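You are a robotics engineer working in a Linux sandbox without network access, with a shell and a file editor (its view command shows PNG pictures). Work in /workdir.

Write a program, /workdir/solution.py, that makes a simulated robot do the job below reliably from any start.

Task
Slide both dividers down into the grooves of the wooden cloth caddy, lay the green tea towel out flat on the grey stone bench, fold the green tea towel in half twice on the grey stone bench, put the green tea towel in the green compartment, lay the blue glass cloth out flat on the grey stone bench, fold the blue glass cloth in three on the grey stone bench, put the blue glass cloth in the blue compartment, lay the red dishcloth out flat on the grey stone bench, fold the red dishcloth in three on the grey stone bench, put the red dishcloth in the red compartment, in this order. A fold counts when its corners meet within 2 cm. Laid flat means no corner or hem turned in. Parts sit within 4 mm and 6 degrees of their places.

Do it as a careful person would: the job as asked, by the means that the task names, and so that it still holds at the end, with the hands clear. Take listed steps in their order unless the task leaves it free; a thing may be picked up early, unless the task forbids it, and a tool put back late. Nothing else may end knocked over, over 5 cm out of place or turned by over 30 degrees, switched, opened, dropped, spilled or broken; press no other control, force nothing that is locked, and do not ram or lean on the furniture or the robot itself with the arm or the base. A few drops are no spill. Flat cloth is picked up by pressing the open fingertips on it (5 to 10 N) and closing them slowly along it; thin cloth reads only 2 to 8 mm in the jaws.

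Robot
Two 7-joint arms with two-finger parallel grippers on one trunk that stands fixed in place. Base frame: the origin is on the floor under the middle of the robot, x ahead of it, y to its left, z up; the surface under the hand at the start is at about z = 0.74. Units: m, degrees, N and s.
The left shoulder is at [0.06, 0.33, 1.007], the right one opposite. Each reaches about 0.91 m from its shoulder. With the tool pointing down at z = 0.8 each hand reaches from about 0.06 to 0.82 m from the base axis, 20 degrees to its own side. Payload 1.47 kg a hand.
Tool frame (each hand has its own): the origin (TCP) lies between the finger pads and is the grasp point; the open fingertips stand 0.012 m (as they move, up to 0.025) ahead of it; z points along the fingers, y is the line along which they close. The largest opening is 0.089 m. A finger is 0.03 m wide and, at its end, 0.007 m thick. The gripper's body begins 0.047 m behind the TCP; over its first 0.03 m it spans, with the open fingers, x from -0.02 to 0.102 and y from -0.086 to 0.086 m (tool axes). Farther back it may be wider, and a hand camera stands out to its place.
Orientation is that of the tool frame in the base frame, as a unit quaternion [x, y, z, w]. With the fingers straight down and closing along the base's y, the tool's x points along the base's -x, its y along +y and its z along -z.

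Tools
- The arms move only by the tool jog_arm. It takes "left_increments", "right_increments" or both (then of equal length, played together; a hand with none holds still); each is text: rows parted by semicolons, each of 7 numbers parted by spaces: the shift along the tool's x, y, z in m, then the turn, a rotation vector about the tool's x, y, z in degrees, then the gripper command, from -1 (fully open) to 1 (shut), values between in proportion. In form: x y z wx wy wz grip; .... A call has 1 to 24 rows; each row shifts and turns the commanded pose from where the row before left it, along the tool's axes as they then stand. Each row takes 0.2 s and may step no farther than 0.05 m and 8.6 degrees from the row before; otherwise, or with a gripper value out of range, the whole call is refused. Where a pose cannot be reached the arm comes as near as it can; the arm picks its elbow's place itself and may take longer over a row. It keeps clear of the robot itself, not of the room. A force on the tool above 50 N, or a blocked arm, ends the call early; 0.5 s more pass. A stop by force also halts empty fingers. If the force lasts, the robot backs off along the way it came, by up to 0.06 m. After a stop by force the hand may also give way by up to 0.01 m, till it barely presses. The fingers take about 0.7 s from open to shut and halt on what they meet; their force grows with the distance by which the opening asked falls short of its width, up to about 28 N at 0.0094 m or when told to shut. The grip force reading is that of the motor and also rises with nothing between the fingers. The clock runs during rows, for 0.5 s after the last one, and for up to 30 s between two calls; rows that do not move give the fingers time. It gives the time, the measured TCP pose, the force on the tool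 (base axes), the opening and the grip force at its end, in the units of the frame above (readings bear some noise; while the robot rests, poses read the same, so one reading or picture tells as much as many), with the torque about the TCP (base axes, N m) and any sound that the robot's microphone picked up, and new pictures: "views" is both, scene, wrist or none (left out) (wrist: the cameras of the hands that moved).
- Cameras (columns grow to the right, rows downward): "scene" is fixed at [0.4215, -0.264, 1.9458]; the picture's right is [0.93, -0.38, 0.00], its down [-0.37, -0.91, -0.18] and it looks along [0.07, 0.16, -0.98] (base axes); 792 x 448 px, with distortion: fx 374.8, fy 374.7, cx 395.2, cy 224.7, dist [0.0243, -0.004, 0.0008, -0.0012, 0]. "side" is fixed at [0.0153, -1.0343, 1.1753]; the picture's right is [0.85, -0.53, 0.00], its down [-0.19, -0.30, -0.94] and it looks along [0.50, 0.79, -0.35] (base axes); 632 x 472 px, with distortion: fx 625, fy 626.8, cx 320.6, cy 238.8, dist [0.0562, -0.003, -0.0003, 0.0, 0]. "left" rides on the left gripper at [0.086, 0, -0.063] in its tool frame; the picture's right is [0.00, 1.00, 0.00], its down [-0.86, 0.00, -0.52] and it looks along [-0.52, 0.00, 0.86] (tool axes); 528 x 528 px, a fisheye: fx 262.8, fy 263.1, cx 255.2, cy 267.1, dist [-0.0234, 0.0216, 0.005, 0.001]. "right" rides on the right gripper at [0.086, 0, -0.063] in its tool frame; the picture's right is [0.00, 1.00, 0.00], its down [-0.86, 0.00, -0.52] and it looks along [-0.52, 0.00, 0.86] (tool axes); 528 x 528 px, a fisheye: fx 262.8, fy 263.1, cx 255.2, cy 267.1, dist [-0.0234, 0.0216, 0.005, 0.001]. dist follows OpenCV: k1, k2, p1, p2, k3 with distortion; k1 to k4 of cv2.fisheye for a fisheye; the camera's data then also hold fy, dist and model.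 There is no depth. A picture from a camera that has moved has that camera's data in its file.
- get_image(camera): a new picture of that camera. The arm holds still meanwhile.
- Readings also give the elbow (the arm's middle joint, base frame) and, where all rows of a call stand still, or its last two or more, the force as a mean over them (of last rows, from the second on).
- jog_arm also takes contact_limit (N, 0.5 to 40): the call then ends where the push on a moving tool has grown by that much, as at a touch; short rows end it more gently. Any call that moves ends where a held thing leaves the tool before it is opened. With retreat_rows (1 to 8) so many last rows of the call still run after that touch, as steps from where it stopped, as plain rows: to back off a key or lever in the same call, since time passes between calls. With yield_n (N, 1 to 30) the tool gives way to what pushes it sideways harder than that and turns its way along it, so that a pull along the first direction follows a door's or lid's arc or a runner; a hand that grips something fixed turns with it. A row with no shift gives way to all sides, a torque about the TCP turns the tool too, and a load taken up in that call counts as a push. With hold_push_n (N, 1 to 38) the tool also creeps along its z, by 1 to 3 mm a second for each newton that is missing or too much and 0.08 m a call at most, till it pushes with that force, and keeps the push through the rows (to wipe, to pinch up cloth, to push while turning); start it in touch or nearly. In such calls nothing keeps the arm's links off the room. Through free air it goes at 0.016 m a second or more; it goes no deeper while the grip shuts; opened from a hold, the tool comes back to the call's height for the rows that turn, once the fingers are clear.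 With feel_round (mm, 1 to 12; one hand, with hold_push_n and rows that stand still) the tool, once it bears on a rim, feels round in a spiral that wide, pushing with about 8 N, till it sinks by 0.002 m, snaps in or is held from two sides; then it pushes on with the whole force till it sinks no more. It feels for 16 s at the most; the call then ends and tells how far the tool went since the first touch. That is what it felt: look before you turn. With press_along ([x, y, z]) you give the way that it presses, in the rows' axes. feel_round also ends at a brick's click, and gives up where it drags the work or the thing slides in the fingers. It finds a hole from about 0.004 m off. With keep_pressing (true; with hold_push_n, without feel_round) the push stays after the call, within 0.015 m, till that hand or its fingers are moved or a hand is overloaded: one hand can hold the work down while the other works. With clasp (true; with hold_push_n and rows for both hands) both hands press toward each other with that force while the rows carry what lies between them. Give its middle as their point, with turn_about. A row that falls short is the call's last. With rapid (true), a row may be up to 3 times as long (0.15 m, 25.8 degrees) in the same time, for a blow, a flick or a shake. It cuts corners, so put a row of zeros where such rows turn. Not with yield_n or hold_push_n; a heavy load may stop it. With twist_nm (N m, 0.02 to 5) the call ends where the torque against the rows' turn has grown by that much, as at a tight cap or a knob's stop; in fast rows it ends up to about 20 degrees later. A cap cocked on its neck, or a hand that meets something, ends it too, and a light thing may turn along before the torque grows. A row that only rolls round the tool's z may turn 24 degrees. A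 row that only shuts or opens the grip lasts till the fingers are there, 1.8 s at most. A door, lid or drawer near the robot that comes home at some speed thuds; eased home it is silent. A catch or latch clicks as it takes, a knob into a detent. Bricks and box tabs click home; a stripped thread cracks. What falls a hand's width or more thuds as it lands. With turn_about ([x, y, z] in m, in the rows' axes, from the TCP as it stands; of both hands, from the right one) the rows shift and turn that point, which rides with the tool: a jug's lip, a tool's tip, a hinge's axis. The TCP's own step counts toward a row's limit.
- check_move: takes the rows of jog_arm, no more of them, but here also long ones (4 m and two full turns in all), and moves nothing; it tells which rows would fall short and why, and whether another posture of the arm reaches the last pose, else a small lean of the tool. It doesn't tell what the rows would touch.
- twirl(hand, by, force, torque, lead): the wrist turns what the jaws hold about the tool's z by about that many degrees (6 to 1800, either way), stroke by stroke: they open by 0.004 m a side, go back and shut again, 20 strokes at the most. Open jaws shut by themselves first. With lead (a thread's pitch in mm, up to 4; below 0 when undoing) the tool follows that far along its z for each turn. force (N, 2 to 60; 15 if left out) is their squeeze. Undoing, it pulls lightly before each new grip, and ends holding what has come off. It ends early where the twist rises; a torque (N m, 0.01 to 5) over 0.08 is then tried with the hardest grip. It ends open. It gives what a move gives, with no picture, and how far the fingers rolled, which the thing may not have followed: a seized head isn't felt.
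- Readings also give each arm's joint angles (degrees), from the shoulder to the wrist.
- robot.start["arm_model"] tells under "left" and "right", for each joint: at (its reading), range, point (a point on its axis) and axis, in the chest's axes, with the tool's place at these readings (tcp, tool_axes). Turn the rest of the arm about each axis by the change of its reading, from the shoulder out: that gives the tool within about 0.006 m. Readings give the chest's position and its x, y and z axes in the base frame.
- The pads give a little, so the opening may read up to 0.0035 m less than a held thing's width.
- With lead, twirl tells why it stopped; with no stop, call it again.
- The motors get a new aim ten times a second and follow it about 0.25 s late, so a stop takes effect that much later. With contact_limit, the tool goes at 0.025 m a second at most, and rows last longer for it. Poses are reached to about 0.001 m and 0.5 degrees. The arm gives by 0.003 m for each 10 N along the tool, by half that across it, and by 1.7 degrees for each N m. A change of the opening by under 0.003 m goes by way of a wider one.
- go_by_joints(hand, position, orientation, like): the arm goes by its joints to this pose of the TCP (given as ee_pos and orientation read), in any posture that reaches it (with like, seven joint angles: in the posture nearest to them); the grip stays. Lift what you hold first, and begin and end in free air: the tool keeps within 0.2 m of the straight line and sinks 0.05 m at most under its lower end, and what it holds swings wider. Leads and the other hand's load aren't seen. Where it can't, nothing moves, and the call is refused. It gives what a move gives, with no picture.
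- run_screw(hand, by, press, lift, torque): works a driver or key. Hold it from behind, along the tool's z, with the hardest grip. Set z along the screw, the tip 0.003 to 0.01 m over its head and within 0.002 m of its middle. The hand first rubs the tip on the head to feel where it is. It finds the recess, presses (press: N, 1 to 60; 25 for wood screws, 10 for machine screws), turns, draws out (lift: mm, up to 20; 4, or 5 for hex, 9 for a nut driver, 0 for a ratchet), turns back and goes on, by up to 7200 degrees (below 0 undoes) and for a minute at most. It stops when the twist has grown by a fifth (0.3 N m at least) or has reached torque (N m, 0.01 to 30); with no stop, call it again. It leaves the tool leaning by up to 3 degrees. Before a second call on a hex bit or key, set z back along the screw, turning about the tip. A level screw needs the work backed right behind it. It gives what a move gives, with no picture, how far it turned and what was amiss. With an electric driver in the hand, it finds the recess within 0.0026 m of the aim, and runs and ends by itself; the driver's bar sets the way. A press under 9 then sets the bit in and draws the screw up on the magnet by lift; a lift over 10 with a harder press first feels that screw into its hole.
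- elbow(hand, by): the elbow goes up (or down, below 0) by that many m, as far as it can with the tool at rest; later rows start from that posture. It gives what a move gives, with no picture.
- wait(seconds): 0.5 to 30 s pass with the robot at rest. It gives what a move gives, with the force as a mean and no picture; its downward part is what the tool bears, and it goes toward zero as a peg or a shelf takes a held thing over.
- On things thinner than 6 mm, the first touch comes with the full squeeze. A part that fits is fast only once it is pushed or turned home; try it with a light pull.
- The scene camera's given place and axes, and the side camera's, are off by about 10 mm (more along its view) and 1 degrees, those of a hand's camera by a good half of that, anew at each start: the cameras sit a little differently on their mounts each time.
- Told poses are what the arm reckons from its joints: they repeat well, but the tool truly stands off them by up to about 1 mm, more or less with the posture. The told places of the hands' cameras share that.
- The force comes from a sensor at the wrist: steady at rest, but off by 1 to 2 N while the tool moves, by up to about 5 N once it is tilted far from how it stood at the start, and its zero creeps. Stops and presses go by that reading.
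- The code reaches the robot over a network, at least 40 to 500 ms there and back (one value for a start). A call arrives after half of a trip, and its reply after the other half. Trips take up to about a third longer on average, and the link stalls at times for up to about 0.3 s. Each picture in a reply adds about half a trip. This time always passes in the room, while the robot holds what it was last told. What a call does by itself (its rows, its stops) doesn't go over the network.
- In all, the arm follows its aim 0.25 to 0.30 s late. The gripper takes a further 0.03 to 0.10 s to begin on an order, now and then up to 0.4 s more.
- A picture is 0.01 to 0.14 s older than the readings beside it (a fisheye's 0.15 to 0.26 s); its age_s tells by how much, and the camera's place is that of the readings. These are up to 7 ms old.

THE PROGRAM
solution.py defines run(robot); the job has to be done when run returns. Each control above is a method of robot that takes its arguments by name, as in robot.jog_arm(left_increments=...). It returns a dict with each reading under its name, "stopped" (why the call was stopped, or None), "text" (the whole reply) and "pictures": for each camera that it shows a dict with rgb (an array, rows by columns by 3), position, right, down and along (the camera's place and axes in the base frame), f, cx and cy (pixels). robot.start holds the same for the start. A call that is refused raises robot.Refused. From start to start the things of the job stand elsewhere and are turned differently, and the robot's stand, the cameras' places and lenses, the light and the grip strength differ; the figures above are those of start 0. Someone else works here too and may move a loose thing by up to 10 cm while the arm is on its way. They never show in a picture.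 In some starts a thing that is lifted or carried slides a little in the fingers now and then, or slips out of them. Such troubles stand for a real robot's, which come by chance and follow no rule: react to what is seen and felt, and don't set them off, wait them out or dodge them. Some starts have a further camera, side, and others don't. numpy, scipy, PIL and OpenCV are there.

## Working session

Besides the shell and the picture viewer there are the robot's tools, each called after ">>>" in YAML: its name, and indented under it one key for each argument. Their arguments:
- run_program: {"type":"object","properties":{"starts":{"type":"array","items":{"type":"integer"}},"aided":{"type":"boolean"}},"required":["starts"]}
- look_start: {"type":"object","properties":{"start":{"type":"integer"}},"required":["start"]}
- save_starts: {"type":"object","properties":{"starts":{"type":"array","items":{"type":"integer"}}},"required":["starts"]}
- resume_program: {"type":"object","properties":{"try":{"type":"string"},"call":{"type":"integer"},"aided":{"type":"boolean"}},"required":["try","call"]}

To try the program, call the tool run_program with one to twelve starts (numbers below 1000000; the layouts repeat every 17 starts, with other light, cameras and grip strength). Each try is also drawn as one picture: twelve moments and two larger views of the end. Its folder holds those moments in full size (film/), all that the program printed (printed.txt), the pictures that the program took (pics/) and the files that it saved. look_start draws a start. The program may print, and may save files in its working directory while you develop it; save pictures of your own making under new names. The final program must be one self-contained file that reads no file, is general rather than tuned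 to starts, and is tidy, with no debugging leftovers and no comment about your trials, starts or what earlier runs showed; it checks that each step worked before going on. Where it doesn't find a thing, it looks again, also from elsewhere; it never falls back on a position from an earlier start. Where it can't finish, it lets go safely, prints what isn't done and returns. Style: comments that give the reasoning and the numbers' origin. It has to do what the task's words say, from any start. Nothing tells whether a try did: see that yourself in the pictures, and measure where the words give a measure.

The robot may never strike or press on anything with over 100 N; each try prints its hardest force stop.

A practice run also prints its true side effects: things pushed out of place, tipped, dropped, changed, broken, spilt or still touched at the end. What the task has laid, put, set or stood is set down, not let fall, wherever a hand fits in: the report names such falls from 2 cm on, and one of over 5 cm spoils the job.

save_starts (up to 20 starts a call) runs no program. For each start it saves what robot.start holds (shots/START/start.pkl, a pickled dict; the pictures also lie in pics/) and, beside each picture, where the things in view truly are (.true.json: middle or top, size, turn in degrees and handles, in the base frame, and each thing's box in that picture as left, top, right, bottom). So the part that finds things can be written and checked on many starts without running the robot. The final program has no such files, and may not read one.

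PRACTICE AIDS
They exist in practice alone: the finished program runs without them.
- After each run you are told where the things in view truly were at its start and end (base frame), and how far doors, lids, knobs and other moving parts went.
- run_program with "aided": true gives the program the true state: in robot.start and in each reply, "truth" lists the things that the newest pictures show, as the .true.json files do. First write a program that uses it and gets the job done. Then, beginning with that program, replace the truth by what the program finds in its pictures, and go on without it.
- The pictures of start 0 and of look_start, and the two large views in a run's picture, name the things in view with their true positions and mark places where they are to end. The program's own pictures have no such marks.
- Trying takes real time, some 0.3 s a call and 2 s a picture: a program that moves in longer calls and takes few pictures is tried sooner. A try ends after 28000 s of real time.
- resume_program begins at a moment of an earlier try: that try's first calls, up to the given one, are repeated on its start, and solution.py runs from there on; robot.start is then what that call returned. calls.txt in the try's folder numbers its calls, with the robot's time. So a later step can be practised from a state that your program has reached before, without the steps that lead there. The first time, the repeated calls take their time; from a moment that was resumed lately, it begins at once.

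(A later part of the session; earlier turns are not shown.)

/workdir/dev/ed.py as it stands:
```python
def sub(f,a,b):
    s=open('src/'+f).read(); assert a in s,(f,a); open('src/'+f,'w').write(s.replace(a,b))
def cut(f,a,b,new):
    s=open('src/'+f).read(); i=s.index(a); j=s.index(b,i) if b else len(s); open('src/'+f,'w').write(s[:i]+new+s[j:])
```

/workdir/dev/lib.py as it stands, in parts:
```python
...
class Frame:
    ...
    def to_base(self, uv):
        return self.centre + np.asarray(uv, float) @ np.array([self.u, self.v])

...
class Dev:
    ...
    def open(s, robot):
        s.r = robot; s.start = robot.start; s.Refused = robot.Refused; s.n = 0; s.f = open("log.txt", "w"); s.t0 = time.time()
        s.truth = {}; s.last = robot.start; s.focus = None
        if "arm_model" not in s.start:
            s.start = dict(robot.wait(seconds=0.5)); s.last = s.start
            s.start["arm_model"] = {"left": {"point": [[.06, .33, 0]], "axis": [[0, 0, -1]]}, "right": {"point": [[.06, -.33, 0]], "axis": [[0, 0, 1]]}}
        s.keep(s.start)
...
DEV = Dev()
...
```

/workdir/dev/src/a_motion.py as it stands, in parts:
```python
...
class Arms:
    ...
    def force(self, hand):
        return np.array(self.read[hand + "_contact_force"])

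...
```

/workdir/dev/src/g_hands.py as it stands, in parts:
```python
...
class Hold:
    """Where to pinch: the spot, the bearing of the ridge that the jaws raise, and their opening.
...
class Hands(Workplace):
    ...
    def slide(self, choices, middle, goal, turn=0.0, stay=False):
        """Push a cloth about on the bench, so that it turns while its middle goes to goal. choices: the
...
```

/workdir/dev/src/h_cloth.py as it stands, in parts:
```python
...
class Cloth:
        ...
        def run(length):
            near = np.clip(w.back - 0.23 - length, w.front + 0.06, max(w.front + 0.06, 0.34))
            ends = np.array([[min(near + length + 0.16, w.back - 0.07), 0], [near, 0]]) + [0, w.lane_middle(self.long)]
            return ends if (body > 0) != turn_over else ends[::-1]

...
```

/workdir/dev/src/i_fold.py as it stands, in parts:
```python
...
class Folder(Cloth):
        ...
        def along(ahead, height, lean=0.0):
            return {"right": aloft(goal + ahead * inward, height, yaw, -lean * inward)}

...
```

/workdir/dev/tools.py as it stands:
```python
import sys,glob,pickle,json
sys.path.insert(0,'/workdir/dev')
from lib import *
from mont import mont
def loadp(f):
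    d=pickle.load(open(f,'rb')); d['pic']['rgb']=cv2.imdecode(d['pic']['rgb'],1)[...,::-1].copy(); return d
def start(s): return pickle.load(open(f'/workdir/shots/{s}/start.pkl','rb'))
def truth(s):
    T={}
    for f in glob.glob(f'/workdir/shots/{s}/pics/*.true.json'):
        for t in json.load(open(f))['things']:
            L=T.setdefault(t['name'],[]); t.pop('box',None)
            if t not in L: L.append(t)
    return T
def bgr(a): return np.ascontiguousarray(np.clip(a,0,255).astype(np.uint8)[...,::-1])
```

```bash
cd /workdir/dev; grep -v '#DEV$' src/f_dividers.py; python3 -m pyflakes --version; grep -n "DEV" ../solution.py; awk 'length>150{print FILENAME": "FNR": "length}' ../solution.py; wc ../solution.py
```

```text
# ---------------------------------------------------------------- setting the dividers

class Dividers:
    """Moves the dividers from their tray into the grooves, with the right hand."""

    GRIP = DIVIDER_HEIGHT - 0.006  # the TCP over the divider's foot; the pads then cover 31 of its 45 mm
    OPENING = 0.03  # the neighbour in the tray stands 44 mm away

    def __init__(self, work):
        self.work = work
        self.tried = []  # the spots at which a fallen one has been reached for
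        # Feeling makes up for 0.8 degrees by which the caddy is misjudged. Later tries allow for more.
        self.twists = {groove: itertools.cycle((0, 0, -0.9, 0.9)) for groove in GROOVES}

    @property
    def spare(self):
        """Free bench beyond the tray, on which a divider is stood to be gripped anew."""
        return Frame(self.work.front + 0.22, -0.86, 0)

    def set_next(self):
        w = self.work
        groove = next(v for v in GROOVES if v not in w.seated)
        try:
            self.take(*self.find())
            self.insert(groove)
        except Trouble:
            if w.holds("right"):
                self.stand_aside()
        self.inspect()

    def set_both(self):
        for _ in range(3):
            self.set_next()
            if len(self.work.seated) == len(GROOVES):
                return
        raise Trouble("a divider would not go into its grooves")

    def yaw_for(self, frame):
        w = self.work
        return min(w.yaws("right", frame.centre, frame.yaw), key=lambda y: abs(y + 20 - w.middle_yaw("right", frame.centre)))

    def find_tray(self):
        w = self.work
        tray = w.tray
        for _ in range(6):
            if tray is None:
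                w.swing("right", Pose([0.45, -0.55, 1.08], 160))
                tray = spot_tray(w.look("right"), w.caddy) or spot_tray(w.look("scene"), w.caddy)
                continue
            w.swing("right", w.viewpoint("right", tray.centre, 0.27, self.yaw_for(tray)))
            view = w.look("right")
            tray, aimed = spot_tray(view, w.caddy, tray), tray
            if tray and tray.apart(aimed, 180) < 0.03:
                w.tray = tray
                return view
        raise Trouble("the tray with the dividers was not found")

    def find(self):
        """The next divider, standing upright, and the height of its top. One that has gone astray comes first."""
        w = self.work
        view = self.find_tray()
        slots = [Frame(*w.tray.to_base([0, v]), w.tray.yaw) for v in (-0.022, 0.022)]
        found = [d for d in (fit_divider(view, slot, DIVIDER_TOP) for slot in slots) if d]
        if len(found) + len(w.seated) < len(GROOVES):
            upright = found + [Frame(*w.caddy.to_base([0, v]), w.caddy.yaw) for v in w.seated]
            stray = self.standing_aside() or self.retrieve(upright)
            if stray:
                return stray, BENCH_Z + DIVIDER_HEIGHT
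        if not found:
            raise Trouble("no divider was found")
        return min(found, key=lambda d: norm(d.centre - w.caddy.centre)), DIVIDER_TOP

    def standing_aside(self):
        w = self.work
        w.go("right", w.viewpoint("right", self.spare.centre, 0.25, self.yaw_for(self.spare)))
        return fit_divider(w.look("right"), self.spare, BENCH_Z + DIVIDER_HEIGHT)

    def take(self, divider, top):
        w = self.work
        yaw = self.yaw_for(divider)
        w.go("right", w.viewpoint("right", divider.centre, 0.25, yaw))
        divider = fit_divider(w.look("right"), divider, top)
        if divider is None:
            raise Trouble("the divider has been moved")
        grip = Pose(at(divider.centre, top - DIVIDER_HEIGHT + self.GRIP), yaw + wrap(divider.yaw - yaw, 180), gap=self.OPENING)
        w.go("right", grip.shifted(UP * 0.04))
        if w.go("right", grip, contact_limit=4):
            w.go("right", grip.shifted(UP * 0.1))
            raise Trouble("the fingers met something on their way round the divider")
        w.set_gap({"right": 0.0})
        w.go("right", Pose(at(grip.p, CADDY_RIM + self.GRIP + 0.014), grip.yaw), speed=0.08)
        w.check_hold(["right"])

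    def insert(self, groove):
        """The grooves are 1.5 mm wider than the divider. Its foot feels for them in growing circles."""
        w = self.work
        mouth = CADDY_RIM + self.GRIP
        for _ in range(4):
            caddy = w.caddy
            place = Frame(*caddy.to_base([0, groove]), caddy.yaw)
            yaw = min(w.yaws("right", place.centre, place.yaw), key=lambda y: abs(y - w.pose("right").yaw))
            w.go("right", Pose(at(place.centre, mouth + 0.014), yaw), speed=0.15)
            w.check_hold(["right"])
            w.see_caddy(w.picture("right"))
            if w.caddy.apart(caddy) < 0.005:
                break
        place = Frame(*w.caddy.to_base([0, groove]), w.caddy.yaw)
        aim = Pose(at(place.centre, mouth + 0.002), yaw + wrap(place.yaw - yaw, 180) + next(self.twists[groove]))
        if w.go("right", aim, contact_limit=5):
            raise Trouble("the divider has slid in the fingers")
        w.go("right", aim)
        for radius in (0, 0.0015, 0.0025, 0.0035, 0.0045, 0.0045, 0.0045):
            z = w.pose("right").p[2]
            ring = [aim.but(p=at(place.to_base(radius * heading(a)), z)) for a in range(0, 361, 45)]
            w.go("right", *ring[:9 if radius else 3], aim.but(p=at(place.centre, z)), hold_push_n=2)
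            # An end that still rides on a rib tilts the hand with 0.3 N m.
            depth, tilting = mouth - w.pose("right").p[2], abs(np.dot(w.read["right_wrist_torque"][:2], place.v))
            if depth > (0.012 if tilting < 0.1 else 0.024):
                break
        else:
            raise Trouble("the divider does not enter its grooves")
        w.go("right", w.pose("right").but(p=at(w.pose("right").p, mouth - DIVIDER_HEIGHT - 0.008)), contact_limit=6)
        if w.pose("right").p[2] > mouth - DIVIDER_HEIGHT + 0.011:  # it may have slid that far in the fingers
            raise Trouble("the divider is stuck")
        w.set_gap({"right": self.OPENING})

    def stand_aside(self, station=0.0):
        """Press the divider on the bench, which levels it, and let go. station: the TCP along it, from its middle."""
        w = self.work
        w.rise("right", CADDY_RIM + 0.1)
        over = Pose(at(self.spare.to_base([-station, 0]), CADDY_RIM + 0.1), 180)
        w.go("right", over, over.but(p=at(over.p, BENCH_Z + 0.08)), speed=0.15)
        w.go("right", over.but(p=at(over.p, BENCH_Z + 0.02)), contact_limit=8)
        w.set_gap({"right": min(w.gap("right") + 0.02, FULL_GAP)})
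        w.rise("right", CADDY_RIM + 0.07)

    def retrieve(self, upright):
        """Look for a divider that has fallen, and stand it on the bench."""
        w = self.work
        bounds = (w.front - 0.02, -1.1), (w.back, w.lane_right() + 0.08)
        spots = (w.caddy.centre + w.tray.centre) / 2, w.caddy.centre, self.spare.centre + [0, 0.1]
        ends = next((e for e in (spot_board(w.look_right(xy, 0.36), *bounds, upright) for xy in spots) if e is not None), None)
        if ends is None:
            return None
        frame, views = Frame(*ends.mean(axis=0)[:2], bearing(ends[1] - ends[0])), []
        for side in (-0.06, 0.06):
            w.swing("right", w.viewpoint("right", frame.to_base([0, side]), 0.28, self.yaw_for(frame)))
            views.append(w.look("right"))
        ends = [spot_board(view, frame.centre - 0.25, frame.centre + 0.25, upright) for view in views]
        if any(pair is None for pair in ends):
            return None
        middle, axis = locate_board(views, ends)
        if not BENCH_Z - 0.01 < middle[2] < CADDY_RIM + 0.06:
            return None
        yaw = self.yaw_for(Frame(*middle[:2], bearing(axis)))
        axis = axis * np.sign(axis[:2] @ heading(yaw))
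        if middle[2] < BENCH_Z + 0.015 and w.from_caddy(middle[None])[0] < 0.042:
            # It lies flat beside the caddy's wall, with no room for a finger between them.
            away = heading(yaw + 90) * np.sign(heading(yaw + 90) @ (middle[:2] - w.caddy.centre))
            w.slide([{"right": Hold(middle[:2] + 0.01 * away, yaw + 90, 0.06, 0)}], middle[:2], middle[:2] + 0.03 * away)
            raise Trouble("the divider had to be drawn clear")

        def room(station):
            spot = middle + station * axis
            free = w.free_floor(spot[:2] + np.outer([-0.038, 0.038], heading(yaw + 90)), spot[2]).min()
            return min(free, 0.02) - 0.1 * abs(station) - 0.03 * sum(norm(spot - other) < 0.03 for other in self.tried)

        station = max(np.linspace(-0.05, 0.05, 11), key=room)
        tip = middle + station * axis
        self.tried.append(tip)
        grip = tip_pose(at(tip, max(tip[2] - 0.02, BENCH_Z)), yaw, np.degrees(np.arcsin(axis[2])) * heading(yaw)).but(gap=0.068)
        w.go("right", grip.shifted(UP * 0.07))
        if w.go("right", grip, contact_limit=4):
            w.go("right", w.pose("right").shifted(UP * 0.004))  # the fingers grow that much longer as they close
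        w.set_gap({"right": 0.0})
        w.go("right", w.pose("right").shifted(UP * 0.13), speed=0.08)
        w.check_hold(["right"])
        self.stand_aside(self.turn_upright(station) if w.gap("right") > DIVIDER_HEIGHT - 0.004 else station)
        return self.standing_aside()

    def turn_upright(self, station):
        """The right hand holds a divider flat, by its edges. The left takes it over by its faces, with both
        hands tilted 45 degrees toward each other, and hands it back upright. Gives the new station."""
        w = self.work
        middle = np.array([0.44, -0.06, BENCH_Z + 0.16])

        def hold(along, yaw, tilt, depth, gap):
            tip = middle + at(along * heading(yaw), 0) + depth * tool_axes(yaw, (0, tilt))[:, 2]
            return tip_pose(tip, yaw, (0, tilt)).but(gap=gap)

        w.swing("right", hold(station, 180, 45, 0.015, 0.0))
        w.travel({"left": Pose([0.48, 0.2, 1.0], 200, gap=0.05)})
        w.swing("left", hold(-0.12, 180, -45, -0.06, 0.05))
        w.go("left", hold(-0.12, 180, -45, 0.008, 0.05), contact_limit=5)
        w.set_gap({"left": 0.0})
        if w.holds("left"):
            w.set_gap({"right": 0.075})
            w.go("right", hold(station, 180, 45, -0.07, 0.075), hold(-0.14, 90, 10, -0.07, 0.05))
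            w.go("left", hold(-0.12, 270, 0, 0.008, 0.0))
            station = -0.04
            w.go("right", hold(station, 90, 0, -0.04, 0.05), hold(station, 90, 0, 0.008, 0.05))
            w.set_gap({"right": 0.0})
        w.set_gap({"left": 0.05})
        w.go("left", w.pose("left").shifted(-0.07 * w.pose("left").axes[:, 2] + [0, 0.03, 0]))
        w.swing("left", Pose([0.48, 0.3, 1.03], 260))
        return station

    def inspect(self):
        """See from above which grooves hold a divider that is level with the rim."""
        w = self.work
        w.rise("right", CADDY_RIM + 0.07)
        yaw = min(w.yaws("right", w.caddy.centre, w.caddy.yaw), key=lambda y: abs(y - w.pose("right").yaw))
        w.go("right", w.viewpoint("right", w.caddy.to_base([0, np.mean(GROOVES)]), 0.26, yaw))
        picture = w.picture("right")
        w.see_caddy(picture)
        w.seated = []
        for groove in GROOVES:
            place = Frame(*w.caddy.to_base([0, groove]), w.caddy.yaw)
            divider = fit_divider(View(picture, w.mount["right"]), place, CADDY_RIM)
            if divider and (np.abs(place.to_own(divider.centre)) < [0.005, 0.003]).all() and abs(wrap(divider.yaw - place.yaw, 180)) < 1.2:
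                w.seated.append(groove)
../solution.py: 1995: 156
  2168  14449 116099 ../solution.py
python3.13: No module named pyflakes
```

```bash
cd /workdir/dev && head -40 src/a_motion.py && cat build.py && awk 'length>130{print FILENAME": "FNR": "length}' ../solution.py && wc ../solution.py && grep -n "TIME_LIMIT" src/*.py && cat src/j_job.py
```

```text
import itertools
import re
import time

import cv2
import numpy as np
from scipy import ndimage
from scipy.optimize import least_squares
from scipy.spatial.transform import Rotation

HANDS = ("left", "right")
OTHER = {"left": "right", "right": "left"}
SIDE = {"left": 1.0, "right": -1.0}
FULL_GAP = 0.089
EMPTY_GAP = 0.0008  # cloth reads 2 mm or more in the jaws
UPPER_ARM, FOREARM = 0.298, 0.351
BENCH_Z = 0.74
BASE_PLATE_Z = 0.728  # the plate on which the arms stand
CORNERS = np.array([[-1, -1], [1, -1], [1, 1], [-1, 1]])
UP = np.array([0.0, 0.0, 1.0])


class Trouble(Exception):
    """A step went wrong in a way that calls for a new look and a new attempt."""


class NoRoom(Trouble):
    """A move was not begun, because an arm would have hit something."""


# ---------------------------------------------------------------- geometry

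def norm(v):
    return float(np.linalg.norm(v))


def unit(v):
    return np.asarray(v, float) / max(norm(v), 1e-9)


import sys,glob,re,os
os.chdir('/workdir/dev')
src="\n\n".join(open(f).read() for f in sorted(glob.glob('src/*.py')))
if '--final' in sys.argv:
    src="\n".join(l for l in src.split("\n") if not l.rstrip().endswith('#DEV'))
else:
    src=src.replace("def run(robot)","def main(robot)")+open('devlog.py').read()+open('lay.py').read()
    open('lib.py','w').write(src)
    if '--lib' in sys.argv: sys.exit()
    for f in sys.argv[1:]: src+="\n"+open(f).read()
compile(src,'solution.py','exec')
open('/workdir/solution.py','w').write(src)
../solution.py: 657: 132
../solution.py: 843: 132
../solution.py: 883: 133
../solution.py: 975: 138
../solution.py: 1210: 139
../solution.py: 1277: 132
../solution.py: 1295: 137
../solution.py: 1354: 140
../solution.py: 1355: 135
../solution.py: 1419: 131
../solution.py: 1425: 133
../solution.py: 1430: 137
../solution.py: 1472: 132
../solution.py: 1638: 145
../solution.py: 1710: 131
../solution.py: 1741: 136
../solution.py: 1742: 134
../solution.py: 1791: 135
../solution.py: 1795: 134
../solution.py: 1821: 141
../solution.py: 1860: 136
../solution.py: 1897: 140
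../solution.py: 1995: 156
../solution.py: 2030: 145
../solution.py: 2050: 132
../solution.py: 2097: 150
  2168  14449 116099 ../solution.py
src/h_cloth.py:3:TIME_LIMIT = 8600  # s of real time; a try is cut off at 28000, and the hands shall be clear before that
src/h_cloth.py:32:        if time.time() - w.begun > TIME_LIMIT:
# ---------------------------------------------------------------- the job

def clear_lane(work, cloth, waiting):
    """See to it that this cloth, and no other, lies in the lane. A neighbour may cling to one that is carried."""
    fetched = False
    for _ in range(12):
        views = work.lane_views()
        present = [c for c in (cloth, *waiting) if any(c.shows_in_lane(view) for view in views)]
        if present == [cloth]:
            return
        if fetched and len(present) > 1:
            present[0].unhook(present[-1])
        if present:
            present[-1].park()
        else:
            cloth.fetch()
        fetched = not present
    raise GiveUp("the cloths do not come apart")


def put_away(work, cloth, waiting):
    clear_lane(work, cloth, waiting)
    cloth.stow(cloth.fold(cloth.lay_flat()))


def withdraw(work):
    """Set down what is held and lift both hands clear."""
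    for step in (work.put_down, lambda: work.set_gap({h: 0.04 for h in HANDS}), *(lambda h=h: work.rise(h, 0.9) for h in HANDS)):
        try:
            step()
        except (Trouble, work.robot.Refused):
            pass


def attempt(work, step):
    """Do a step over until its own checks pass. Gives the last trouble if they never do."""
    for _ in range(10):
        try:
            return step()
        except GiveUp as trouble:
            return trouble
        except (Trouble, work.robot.Refused) as trouble:
            DEV.log("TROUBLE", trouble)  #DEV
            print(f"Trying again: {trouble}")
            last = trouble
            withdraw(work)
    return last


def run(robot):
    work = Hands(robot)
    DEV.work = work  #DEV
    cloths = [Folder(work, colour, parking) for colour, parking in (("green", -0.8), ("blue", -0.8), ("red", -1.0))]
    steps = {"finding the caddy": work.survey, "setting the dividers": Dividers(work).set_both}
    for i, cloth in enumerate(cloths):
        steps[f"folding and stowing the {cloth.colour} cloth"] = lambda i=i: put_away(work, cloths[i], cloths[i + 1:])
    for i, step in enumerate(steps.values()):
        DEV.log("STATE step", list(steps)[i], f"t{time.time() - DEV.t0:.0f}")  #DEV
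        trouble = attempt(work, step)
        if trouble:
            print(f"Not done: {', '.join(list(steps)[i:])} ({trouble}).")
            break
    else:
        print("Done.")
    withdraw(work)
```

```bash
cd /workdir/dev && python3 - <<'EOF'
p='src/a_motion.py'
s=open(p).read()
doc='''"""Set two dividers into a cloth caddy, then lay out, fold and stow three cloths.

All places are found in the pictures of the run. The parts, from the bottom up: geometry and cameras, arm moves
that are checked against the room, the caddy and its dividers, the outline of a cloth, two-handed cloth handling,
laying flat, folding and stowing, and the job itself. Each step looks at its result, and raises Trouble if it is
not good; the step is then done over from what is seen.
"""
'''
if not s.startswith('"""'):
    open(p,'w').write(doc+s)
EOF
ls src; python3 build.py --final; awk 'length>138{print FNR": "$0}' ../solution.py; sed -n 1,45p src/h_cloth.py
python3 - <<'EOF'
import ast,re
s=open('/workdir/solution.py').read()
t=ast.parse(s)
names=[]
for n in ast.walk(t):
    if isinstance(n,(ast.FunctionDef,ast.ClassDef)): names.append(n.name)
for n in t.body:
    if isinstance(n,ast.Assign):
        for x in ast.walk(n.targets[0]):
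            if isinstance(x,ast.Name): names.append(x.id)
    if isinstance(n,(ast.Import,ast.ImportFrom)):
        for a in n.names: names.append(a.asname or a.name)
for n in set(names):
    if len(re.findall(r'\b'+re.escape(n)+r'\b',s))<2: print('unused',n)
EOF
```

```text
a_motion.py
b_vision.py
c_caddy.py
d_outline.py
e_work.py
f_dividers.py
g_hands.py
h_cloth.py
i_fold.py
j_job.py
1217:             if divider and (np.abs(place.to_own(divider.centre)) < [0.005, 0.003]).all() and abs(wrap(divider.yaw - place.yaw, 180)) < 1.2:
1361:         options = {h: sorted(((c + extra_cost(h, p), p) for c, p in self.pinch_poses(h, holds[h])), key=lambda x: x[0])[:20] for h in HANDS}
1645:                     blameless = spread.angles[other] > 115 and spread.angles[j] < 100 and spread.short[i - 2] < 0.012 and spread.blunt[j] < 0.006
1828:                 tips = [t for t in self.lone_tips(outline) if w.free_floor(t.xy[None])[0] > 0.045 and w.from_caddy(at(t.xy, 0)[None])[0] > 0]
1904:             spots = np.array([(0.35, 0), (0.25, 0)] if width < 0.2 else [(0.35, 0), (0.25, 0.3), (0.25, -0.3), (0, 0.35)]) * [length, width]
2002:         w.slide([{"left": Hold(frame.to_base([0.15 - size[0] / 2, 0]), frame.yaw, min(0.08, width - 0.03), 15)}], frame.centre, goal, -frame.yaw, stay=True)
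2037:         w.carry(*({"right": aloft(start + part * (end - start), 0.015 + height * top, 270, (lean, 0))} for part, height, lean in way), speed=0.1)
2104:         w.carry(along(wall + 0.045, hang - 0.005), along(wall + 0.07, hang - 0.09, 10), along(end - 0.03, 0.04, 28), along(end, 0.028, 33), speed=0.1)
# ---------------------------------------------------------------- laying a cloth flat

TIME_LIMIT = 8600  # s of real time; a try is cut off at 28000, and the hands shall be clear before that


class Lost(Trouble):
    """The cloth is not in the lane."""


class GiveUp(Exception):
    """More attempts would not help."""


class Cloth:
    def __init__(self, work, colour, parking_y):
        self.work, self.colour = work, colour
        self.long, self.short = CLOTH_SIZE[colour]
        self.diagonal = float(np.hypot(self.long, self.short))
        self.place = None  # where it is in the lane
        self.parking_y = parking_y
        self.held = []  # where the hands last let go of it

    def shows_in_lane(self, view):
        outline = find_cloth(view, self.colour, self.work)
        if outline is None or outline.centre[1] < self.work.lane_right() - 0.03:
            return None
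        self.place = (outline.rim.min(axis=0) + outline.rim.max(axis=0)) / 2
        return outline

    def see(self):
        w = self.work
        if time.time() - w.begun > TIME_LIMIT:
            raise GiveUp("it takes too long")
        for height in (0.31, 0.33, 0.36, 0.4):
            outline = self.shows_in_lane(w.look_down(self.place, height))
            if outline and (outline.whole or height == 0.4):
                return outline
            if not outline and not any(self.shows_in_lane(view) for view in w.lane_views()):
                break
        raise Lost("the cloth was not found")

    def work_place(self, width):
        """Where the middle of something this wide is best put for both hands to work on it."""
        return np.array([max(self.work.front + 0.26, 0.51), self.work.lane_middle(width)])

unused force
```

```bash
cd /workdir/dev && cat dry.sh && timeout 200 ./dry.sh 0 6 2>&1 | tail -20
```

```text
#!/bin/bash
# dry.sh layouts...   (uses a copy of the full dev build)
python3 build.py --lib; cp lib.py /tmp/drysol.py; for L in "$@"; do echo $L; done | OMP_NUM_THREADS=1 xargs -P2 -I{} sh -c 'python3 fake2.py {} >/dev/null'
for L in "$@"; do echo "== $L stowed $(grep -c 'RESULT stowed' /tmp/fk$L/log.txt)"; grep -E "TROUBLE|Error|NO ROOM|SWEEP none" /tmp/fk$L/log.txt | grep -v AssertionError | cut -c1-150 | sort | uniq -c | sort -rn | head -4; done
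== 0 stowed 3
== 6 stowed 3
```

```bash
cd /workdir/dev && grep -n -A3 "def force" src/*.py; python3 - <<'EOF'
from ed import sub
import glob
def anysub(old,new):
    for f in glob.glob('src/*.py'):
        if old in open(f).read():
            sub(f[4:],old,new); return
    print("MISSING",old[:50])
anysub('''        w.slide([{"left": Hold(frame.to_base([0.15 - size[0] / 2, 0]), frame.yaw, min(0.08, width - 0.03), 15)}], frame.centre, goal, -frame.yaw, stay=True)''',
'''        hold = Hold(frame.to_base([0.15 - size[0] / 2, 0]), frame.yaw, min(0.08, width - 0.03), 15)
        w.slide([{"left": hold}], frame.centre, goal, -frame.yaw, stay=True)''')
anysub('''along(wall + 0.07, hang - 0.09, 10), along(end - 0.03''','''along(wall + 0.07, hang - 0.09, 10),
                along(end - 0.03''')
anysub('''270, (lean, 0))} for part, height, lean in way)''','''270, (lean, 0))}
                  for part, height, lean in way)''')
anysub('''blameless = spread.angles[other] > 115 and spread.angles[j] < 100 and spread.short[i - 2] < 0.012 and spread.blunt[j] < 0.006''',
'''blameless = (spread.angles[other] > 115 and spread.angles[j] < 100
                                 and spread.short[i - 2] < 0.012 and spread.blunt[j] < 0.006)''')
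EOF
```

```text
src/a_motion.py:152:    def force(self, hand):
src/a_motion.py-153-        return np.array(self.read[hand + "_contact_force"])
src/a_motion.py-154-
src/a_motion.py-155-    def axes(self, hand):
```

```bash
cd /workdir/dev && grep -n "force(" src/*.py | head; python3 - <<'EOF'
from ed import sub
sub('a_motion.py','''    def force(self, hand):
        return np.array(self.read[hand + "_contact_force"])

''','')
sub('j_job.py','''    for _ in range(10):
        try:
            return step()''','''    for _ in range(12):
        try:
            return step()''')
sub('h_cloth.py','TIME_LIMIT = 8600','TIME_LIMIT = 8800')
EOF
grep -n "\.force\b" src/*.py devlog.py lay.py fake2.py | head; timeout 200 ./dry.sh 3 9 2>&1 | tail; python3 build.py --final; grep -c DEV ../solution.py; grep -n "open(\|pickle\|imwrite\|truth" ../solution.py; python3 -c "
import importlib.util,symtable,builtins
s=open('/workdir/solution.py').read()
ns={}; exec(compile(s,'s','exec'),ns)
def walk(t):
    for y in t.get_symbols():
        if y.is_global() and y.is_referenced() and y.get_name() not in ns and not hasattr(builtins,y.get_name()): print('undefined',y.get_name(),t.get_name())
    for c in t.get_children(): walk(c)
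walk(symtable.symtable(s,'s','exec'))
print('ok')"
```

```text
src/a_motion.py:152:    def force(self, hand):
src/f_dividers.py:203:        DEV.log("BOARD left", w.gap("left"), w.force("left")); DEV.snap("left", "over")  #DEV
src/f_dividers.py:211:            DEV.log("BOARD right", w.gap("right"), w.force("right"))  #DEV
src/g_hands.py:287:        DEV.snap("right", "scoop3"); DEV.log("SCOOP", round(self.gap("right") * 1000, 1), self.read["right_finger_force"], self.force("right")); DEV.track(DEV.folder)  #DEV
src/h_cloth.py:141:        first = w.force(hand)  #DEV
src/h_cloth.py:146:        DEV.log("SWEEP", hand[0], mm(depth), DEV.picks, "pitch", round(poses[hand].lean @ direction), "F", first[2], "anchor", w.force(OTHER[hand]), w.read["stopped"]); DEV.picks = {}; DEV.arrow = (start, end)  #DEV
src/h_cloth.py:264:                DEV.log("UNHOOK end", w.read["stopped"], [(w.force(h), w.gap(h)) for h in HANDS]); DEV.snap("left", "unhook"); DEV.snap("right", "unhook")  #DEV
src/i_fold.py:189:        DEV.log("ZEND", w.force("left"), w.force("right")); DEV.snap("left", "zend"); DEV.snap("right", "zend"); DEV.log("ZTRUE", DEV.miss(self, ""))  #DEV
src/f_dividers.py:203:        DEV.log("BOARD left", w.gap("left"), w.force("left")); DEV.snap("left", "over")  #DEV
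src/f_dividers.py:211:            DEV.log("BOARD right", w.gap("right"), w.force("right"))  #DEV
src/g_hands.py:287:        DEV.snap("right", "scoop3"); DEV.log("SCOOP", round(self.gap("right") * 1000, 1), self.read["right_finger_force"], self.force("right")); DEV.track(DEV.folder)  #DEV
src/h_cloth.py:141:        first = w.force(hand)  #DEV
src/h_cloth.py:146:        DEV.log("SWEEP", hand[0], mm(depth), DEV.picks, "pitch", round(poses[hand].lean @ direction), "F", first[2], "anchor", w.force(OTHER[hand]), w.read["stopped"]); DEV.picks = {}; DEV.arrow = (start, end)  #DEV
src/h_cloth.py:264:                DEV.log("UNHOOK end", w.read["stopped"], [(w.force(h), w.gap(h)) for h in HANDS]); DEV.snap("left", "unhook"); DEV.snap("right", "unhook")  #DEV
src/i_fold.py:189:        DEV.log("ZEND", w.force("left"), w.force("right")); DEV.snap("left", "zend"); DEV.snap("right", "zend"); DEV.log("ZTRUE", DEV.miss(self, ""))  #DEV
== 3 stowed 0
      1 AttributeError: 'Hands' object has no attribute 'force'
== 9 stowed 0
      1 AttributeError: 'Hands' object has no attribute 'force'
0
undefined a top
ok
```

```bash
cd /workdir/dev && python3 - <<'EOF'
from ed import sub
sub('a_motion.py','''    def axes(self, hand):''','''    def force(self, hand):  #DEV
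        return np.array(self.read[hand + "_contact_force"])  #DEV
  #DEV
    def axes(self, hand):''')
EOF
timeout 200 ./dry.sh 3 9 2>&1 | tail; python3 build.py --final; grep -c DEV ../solution.py; python3 - <<'EOF'
import ast
s=open('/workdir/solution.py').read()
for n in ast.parse(s).body:
    if not isinstance(n,(ast.FunctionDef,ast.ClassDef)):
        if any(isinstance(x,ast.Name) and x.id=='a' for x in ast.walk(n)): print(n.lineno, ast.unparse(n)[:200])
import symtable
t=symtable.symtable(s,'s','exec')
def walk(t,path):
    for y in t.get_symbols():
        if y.get_name()=='a' and y.is_global(): print(path,t.get_name(),t.get_lineno(),t.get_type())
    for c in t.get_children(): walk(c,path+[t.get_name()])
walk(t,[])
EOF
```

```text
== 3 stowed 3
== 9 stowed 3
0
1886 LANDING = [(np.sin(a) ** 1.3, np.cos(a) ** 1.3) for a in np.radians(np.linspace(0, 90, 9))]
[] top 0 module
```

```bash
cd /workdir/dev && grep -h "#DEV" src/*.py | grep -vE "^\s*DEV\.[a-z_]+\(" | cut -c1-170; grep -n "drysol\|DEV\|main(\|run(" fake2.py | head -20
```

```text
    def force(self, hand):  #DEV
        return np.array(self.read[hand + "_contact_force"])  #DEV
  #DEV
            before = spare()  #DEV
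        except self.robot.Refused as e:  #DEV
        except Trouble as trouble:  #DEV
        first = {h: (self.gap(h), self.read[h + "_finger_force"]) for h in hands}  #DEV
        first = w.force(hand)  #DEV
            keep = DEV.picks; DEV.result(self, "slid", outline); DEV.picks = keep  #DEV
        DEV.folder = self  #DEV
    DEV.work = work  #DEV
7:M=types.ModuleType('m'); exec(compile(open('/tmp/drysol.py').read(),'/tmp/drysol.py','exec'),M.__dict__)
56:M.run(F)
```

```bash
cd /workdir/dev && grep -n -B6 -A4 "except .*#DEV" src/*.py | cut -c1-170; cp ../solution.py /tmp/drysol.py; (OMP_NUM_THREADS=1 timeout 60 python3 fake2.py 0 | tail -5) ; cp ../solution.py final_batch_solution.py
```

```text
src/a_motion.py-336-        self.check_way([{hand: self.pose(hand).toward(pose, part)} for part in np.linspace(0, 1, 10)])
src/a_motion.py-337-        middle, sense = self.middle_yaw(hand, pose.p), self.sense[hand]
src/a_motion.py-338-        upright = [sense * (middle - 180), 10.0, 0.0, 100.0, 0.0, 80.0, sense * (middle - pose.yaw)]
src/a_motion.py-339-        try:
src/a_motion.py-340-            self.read = self.robot.go_by_joints(hand=hand, position=pose.p.tolist(), like=upright,
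src/a_motion.py-341-                                                orientation=Rotation.from_matrix(pose.axes).as_quat().tolist())
src/a_motion.py:342:        except self.robot.Refused as e:  #DEV
src/a_motion.py-343-            DEV.log("SWING REFUSED", e); self.go(hand, pose.but(gap=self.asked_gap[hand]))  #DEV
src/a_motion.py-344-        except self.robot.Refused:
src/a_motion.py-345-            self.go(hand, pose.but(gap=self.asked_gap[hand]))
src/a_motion.py-346-        if self.read["stopped"]:
--
src/f_dividers.py-20-    def set_next(self):
src/f_dividers.py-21-        w = self.work
src/f_dividers.py-22-        groove = next(v for v in GROOVES if v not in w.seated)
src/f_dividers.py-23-        try:
src/f_dividers.py-24-            self.take(*self.find())
src/f_dividers.py-25-            self.insert(groove)
src/f_dividers.py:26:        except Trouble as trouble:  #DEV
src/f_dividers.py-27-            DEV.log("TROUBLE", trouble); w.holds("right") and self.stand_aside()  #DEV
src/f_dividers.py-28-        except Trouble:
src/f_dividers.py-29-            if w.holds("right"):
src/f_dividers.py-30-                self.stand_aside()
Traceback (most recent call last):
  File "/workdir/dev/fake2.py", line 51, in <module>
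    M.Dev.stowed=lambda s,c,x:s.log("RESULT stowed",s.picks)
    ^^^^^
AttributeError: module 'm' has no attribute 'Dev'
```

```bash
cd /workdir/dev && grep -n "Dev\b\|DEV\|M\.[a-zA-Z_]*=" fake2.py | cut -c1-160; sed -n 28,40p src/f_dividers.py; sed 's/^M.Dev.stowed=.*$//' fake2.py > fake3.py; (OMP_NUM_THREADS=1 timeout 60 python3 fake3.py 0 2>&1| tail -8)
```

```text
42:M.clear_lane=clear_lane
46:M.find_cloth=fc; M.waviness=lambda *a:5.
51:M.Dev.stowed=lambda s,c,x:s.log("RESULT stowed",s.picks)
52:M.Dev.snaps=False; M.Hands.overhang=lambda *a:.025
54:M.Dev.cloth=lambda s,c:{'own_corners':[[.3,0,.74],[.55,0,.74],[.55,.3,.74],[.3,.3,.74]],'lies_open':0}
        except Trouble:
            if w.holds("right"):
                self.stand_aside()
        self.inspect()

    def set_both(self):
        for _ in range(3):
            self.set_next()
            if len(self.work.seated) == len(GROOVES):
                return
        raise Trouble("a divider would not go into its grooves")

    def yaw_for(self, frame):
Traceback (most recent call last):
  File "/workdir/dev/fake3.py", line 52, in <module>
    M.Dev.snaps=False; M.Hands.overhang=lambda *a:.025
    ^^^^^
AttributeError: module 'm' has no attribute 'Dev'
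```

```bash
cd /workdir/dev && sed 's/^M.Dev.stowed=/M.Dev=type("D",(),{}); M.Dev.stowed=/' fake2.py > fake3.py; (OMP_NUM_THREADS=1 timeout 60 python3 fake3.py 0 2>&1| tail -8); cmp ../solution.py final_batch_solution.py; grep -n "^TIME_LIMIT" ../solution.py
```

```text
Done.
1550:TIME_LIMIT = 8800  # s of real time; a try is cut off at 28000, and the hands shall be clear before that
```

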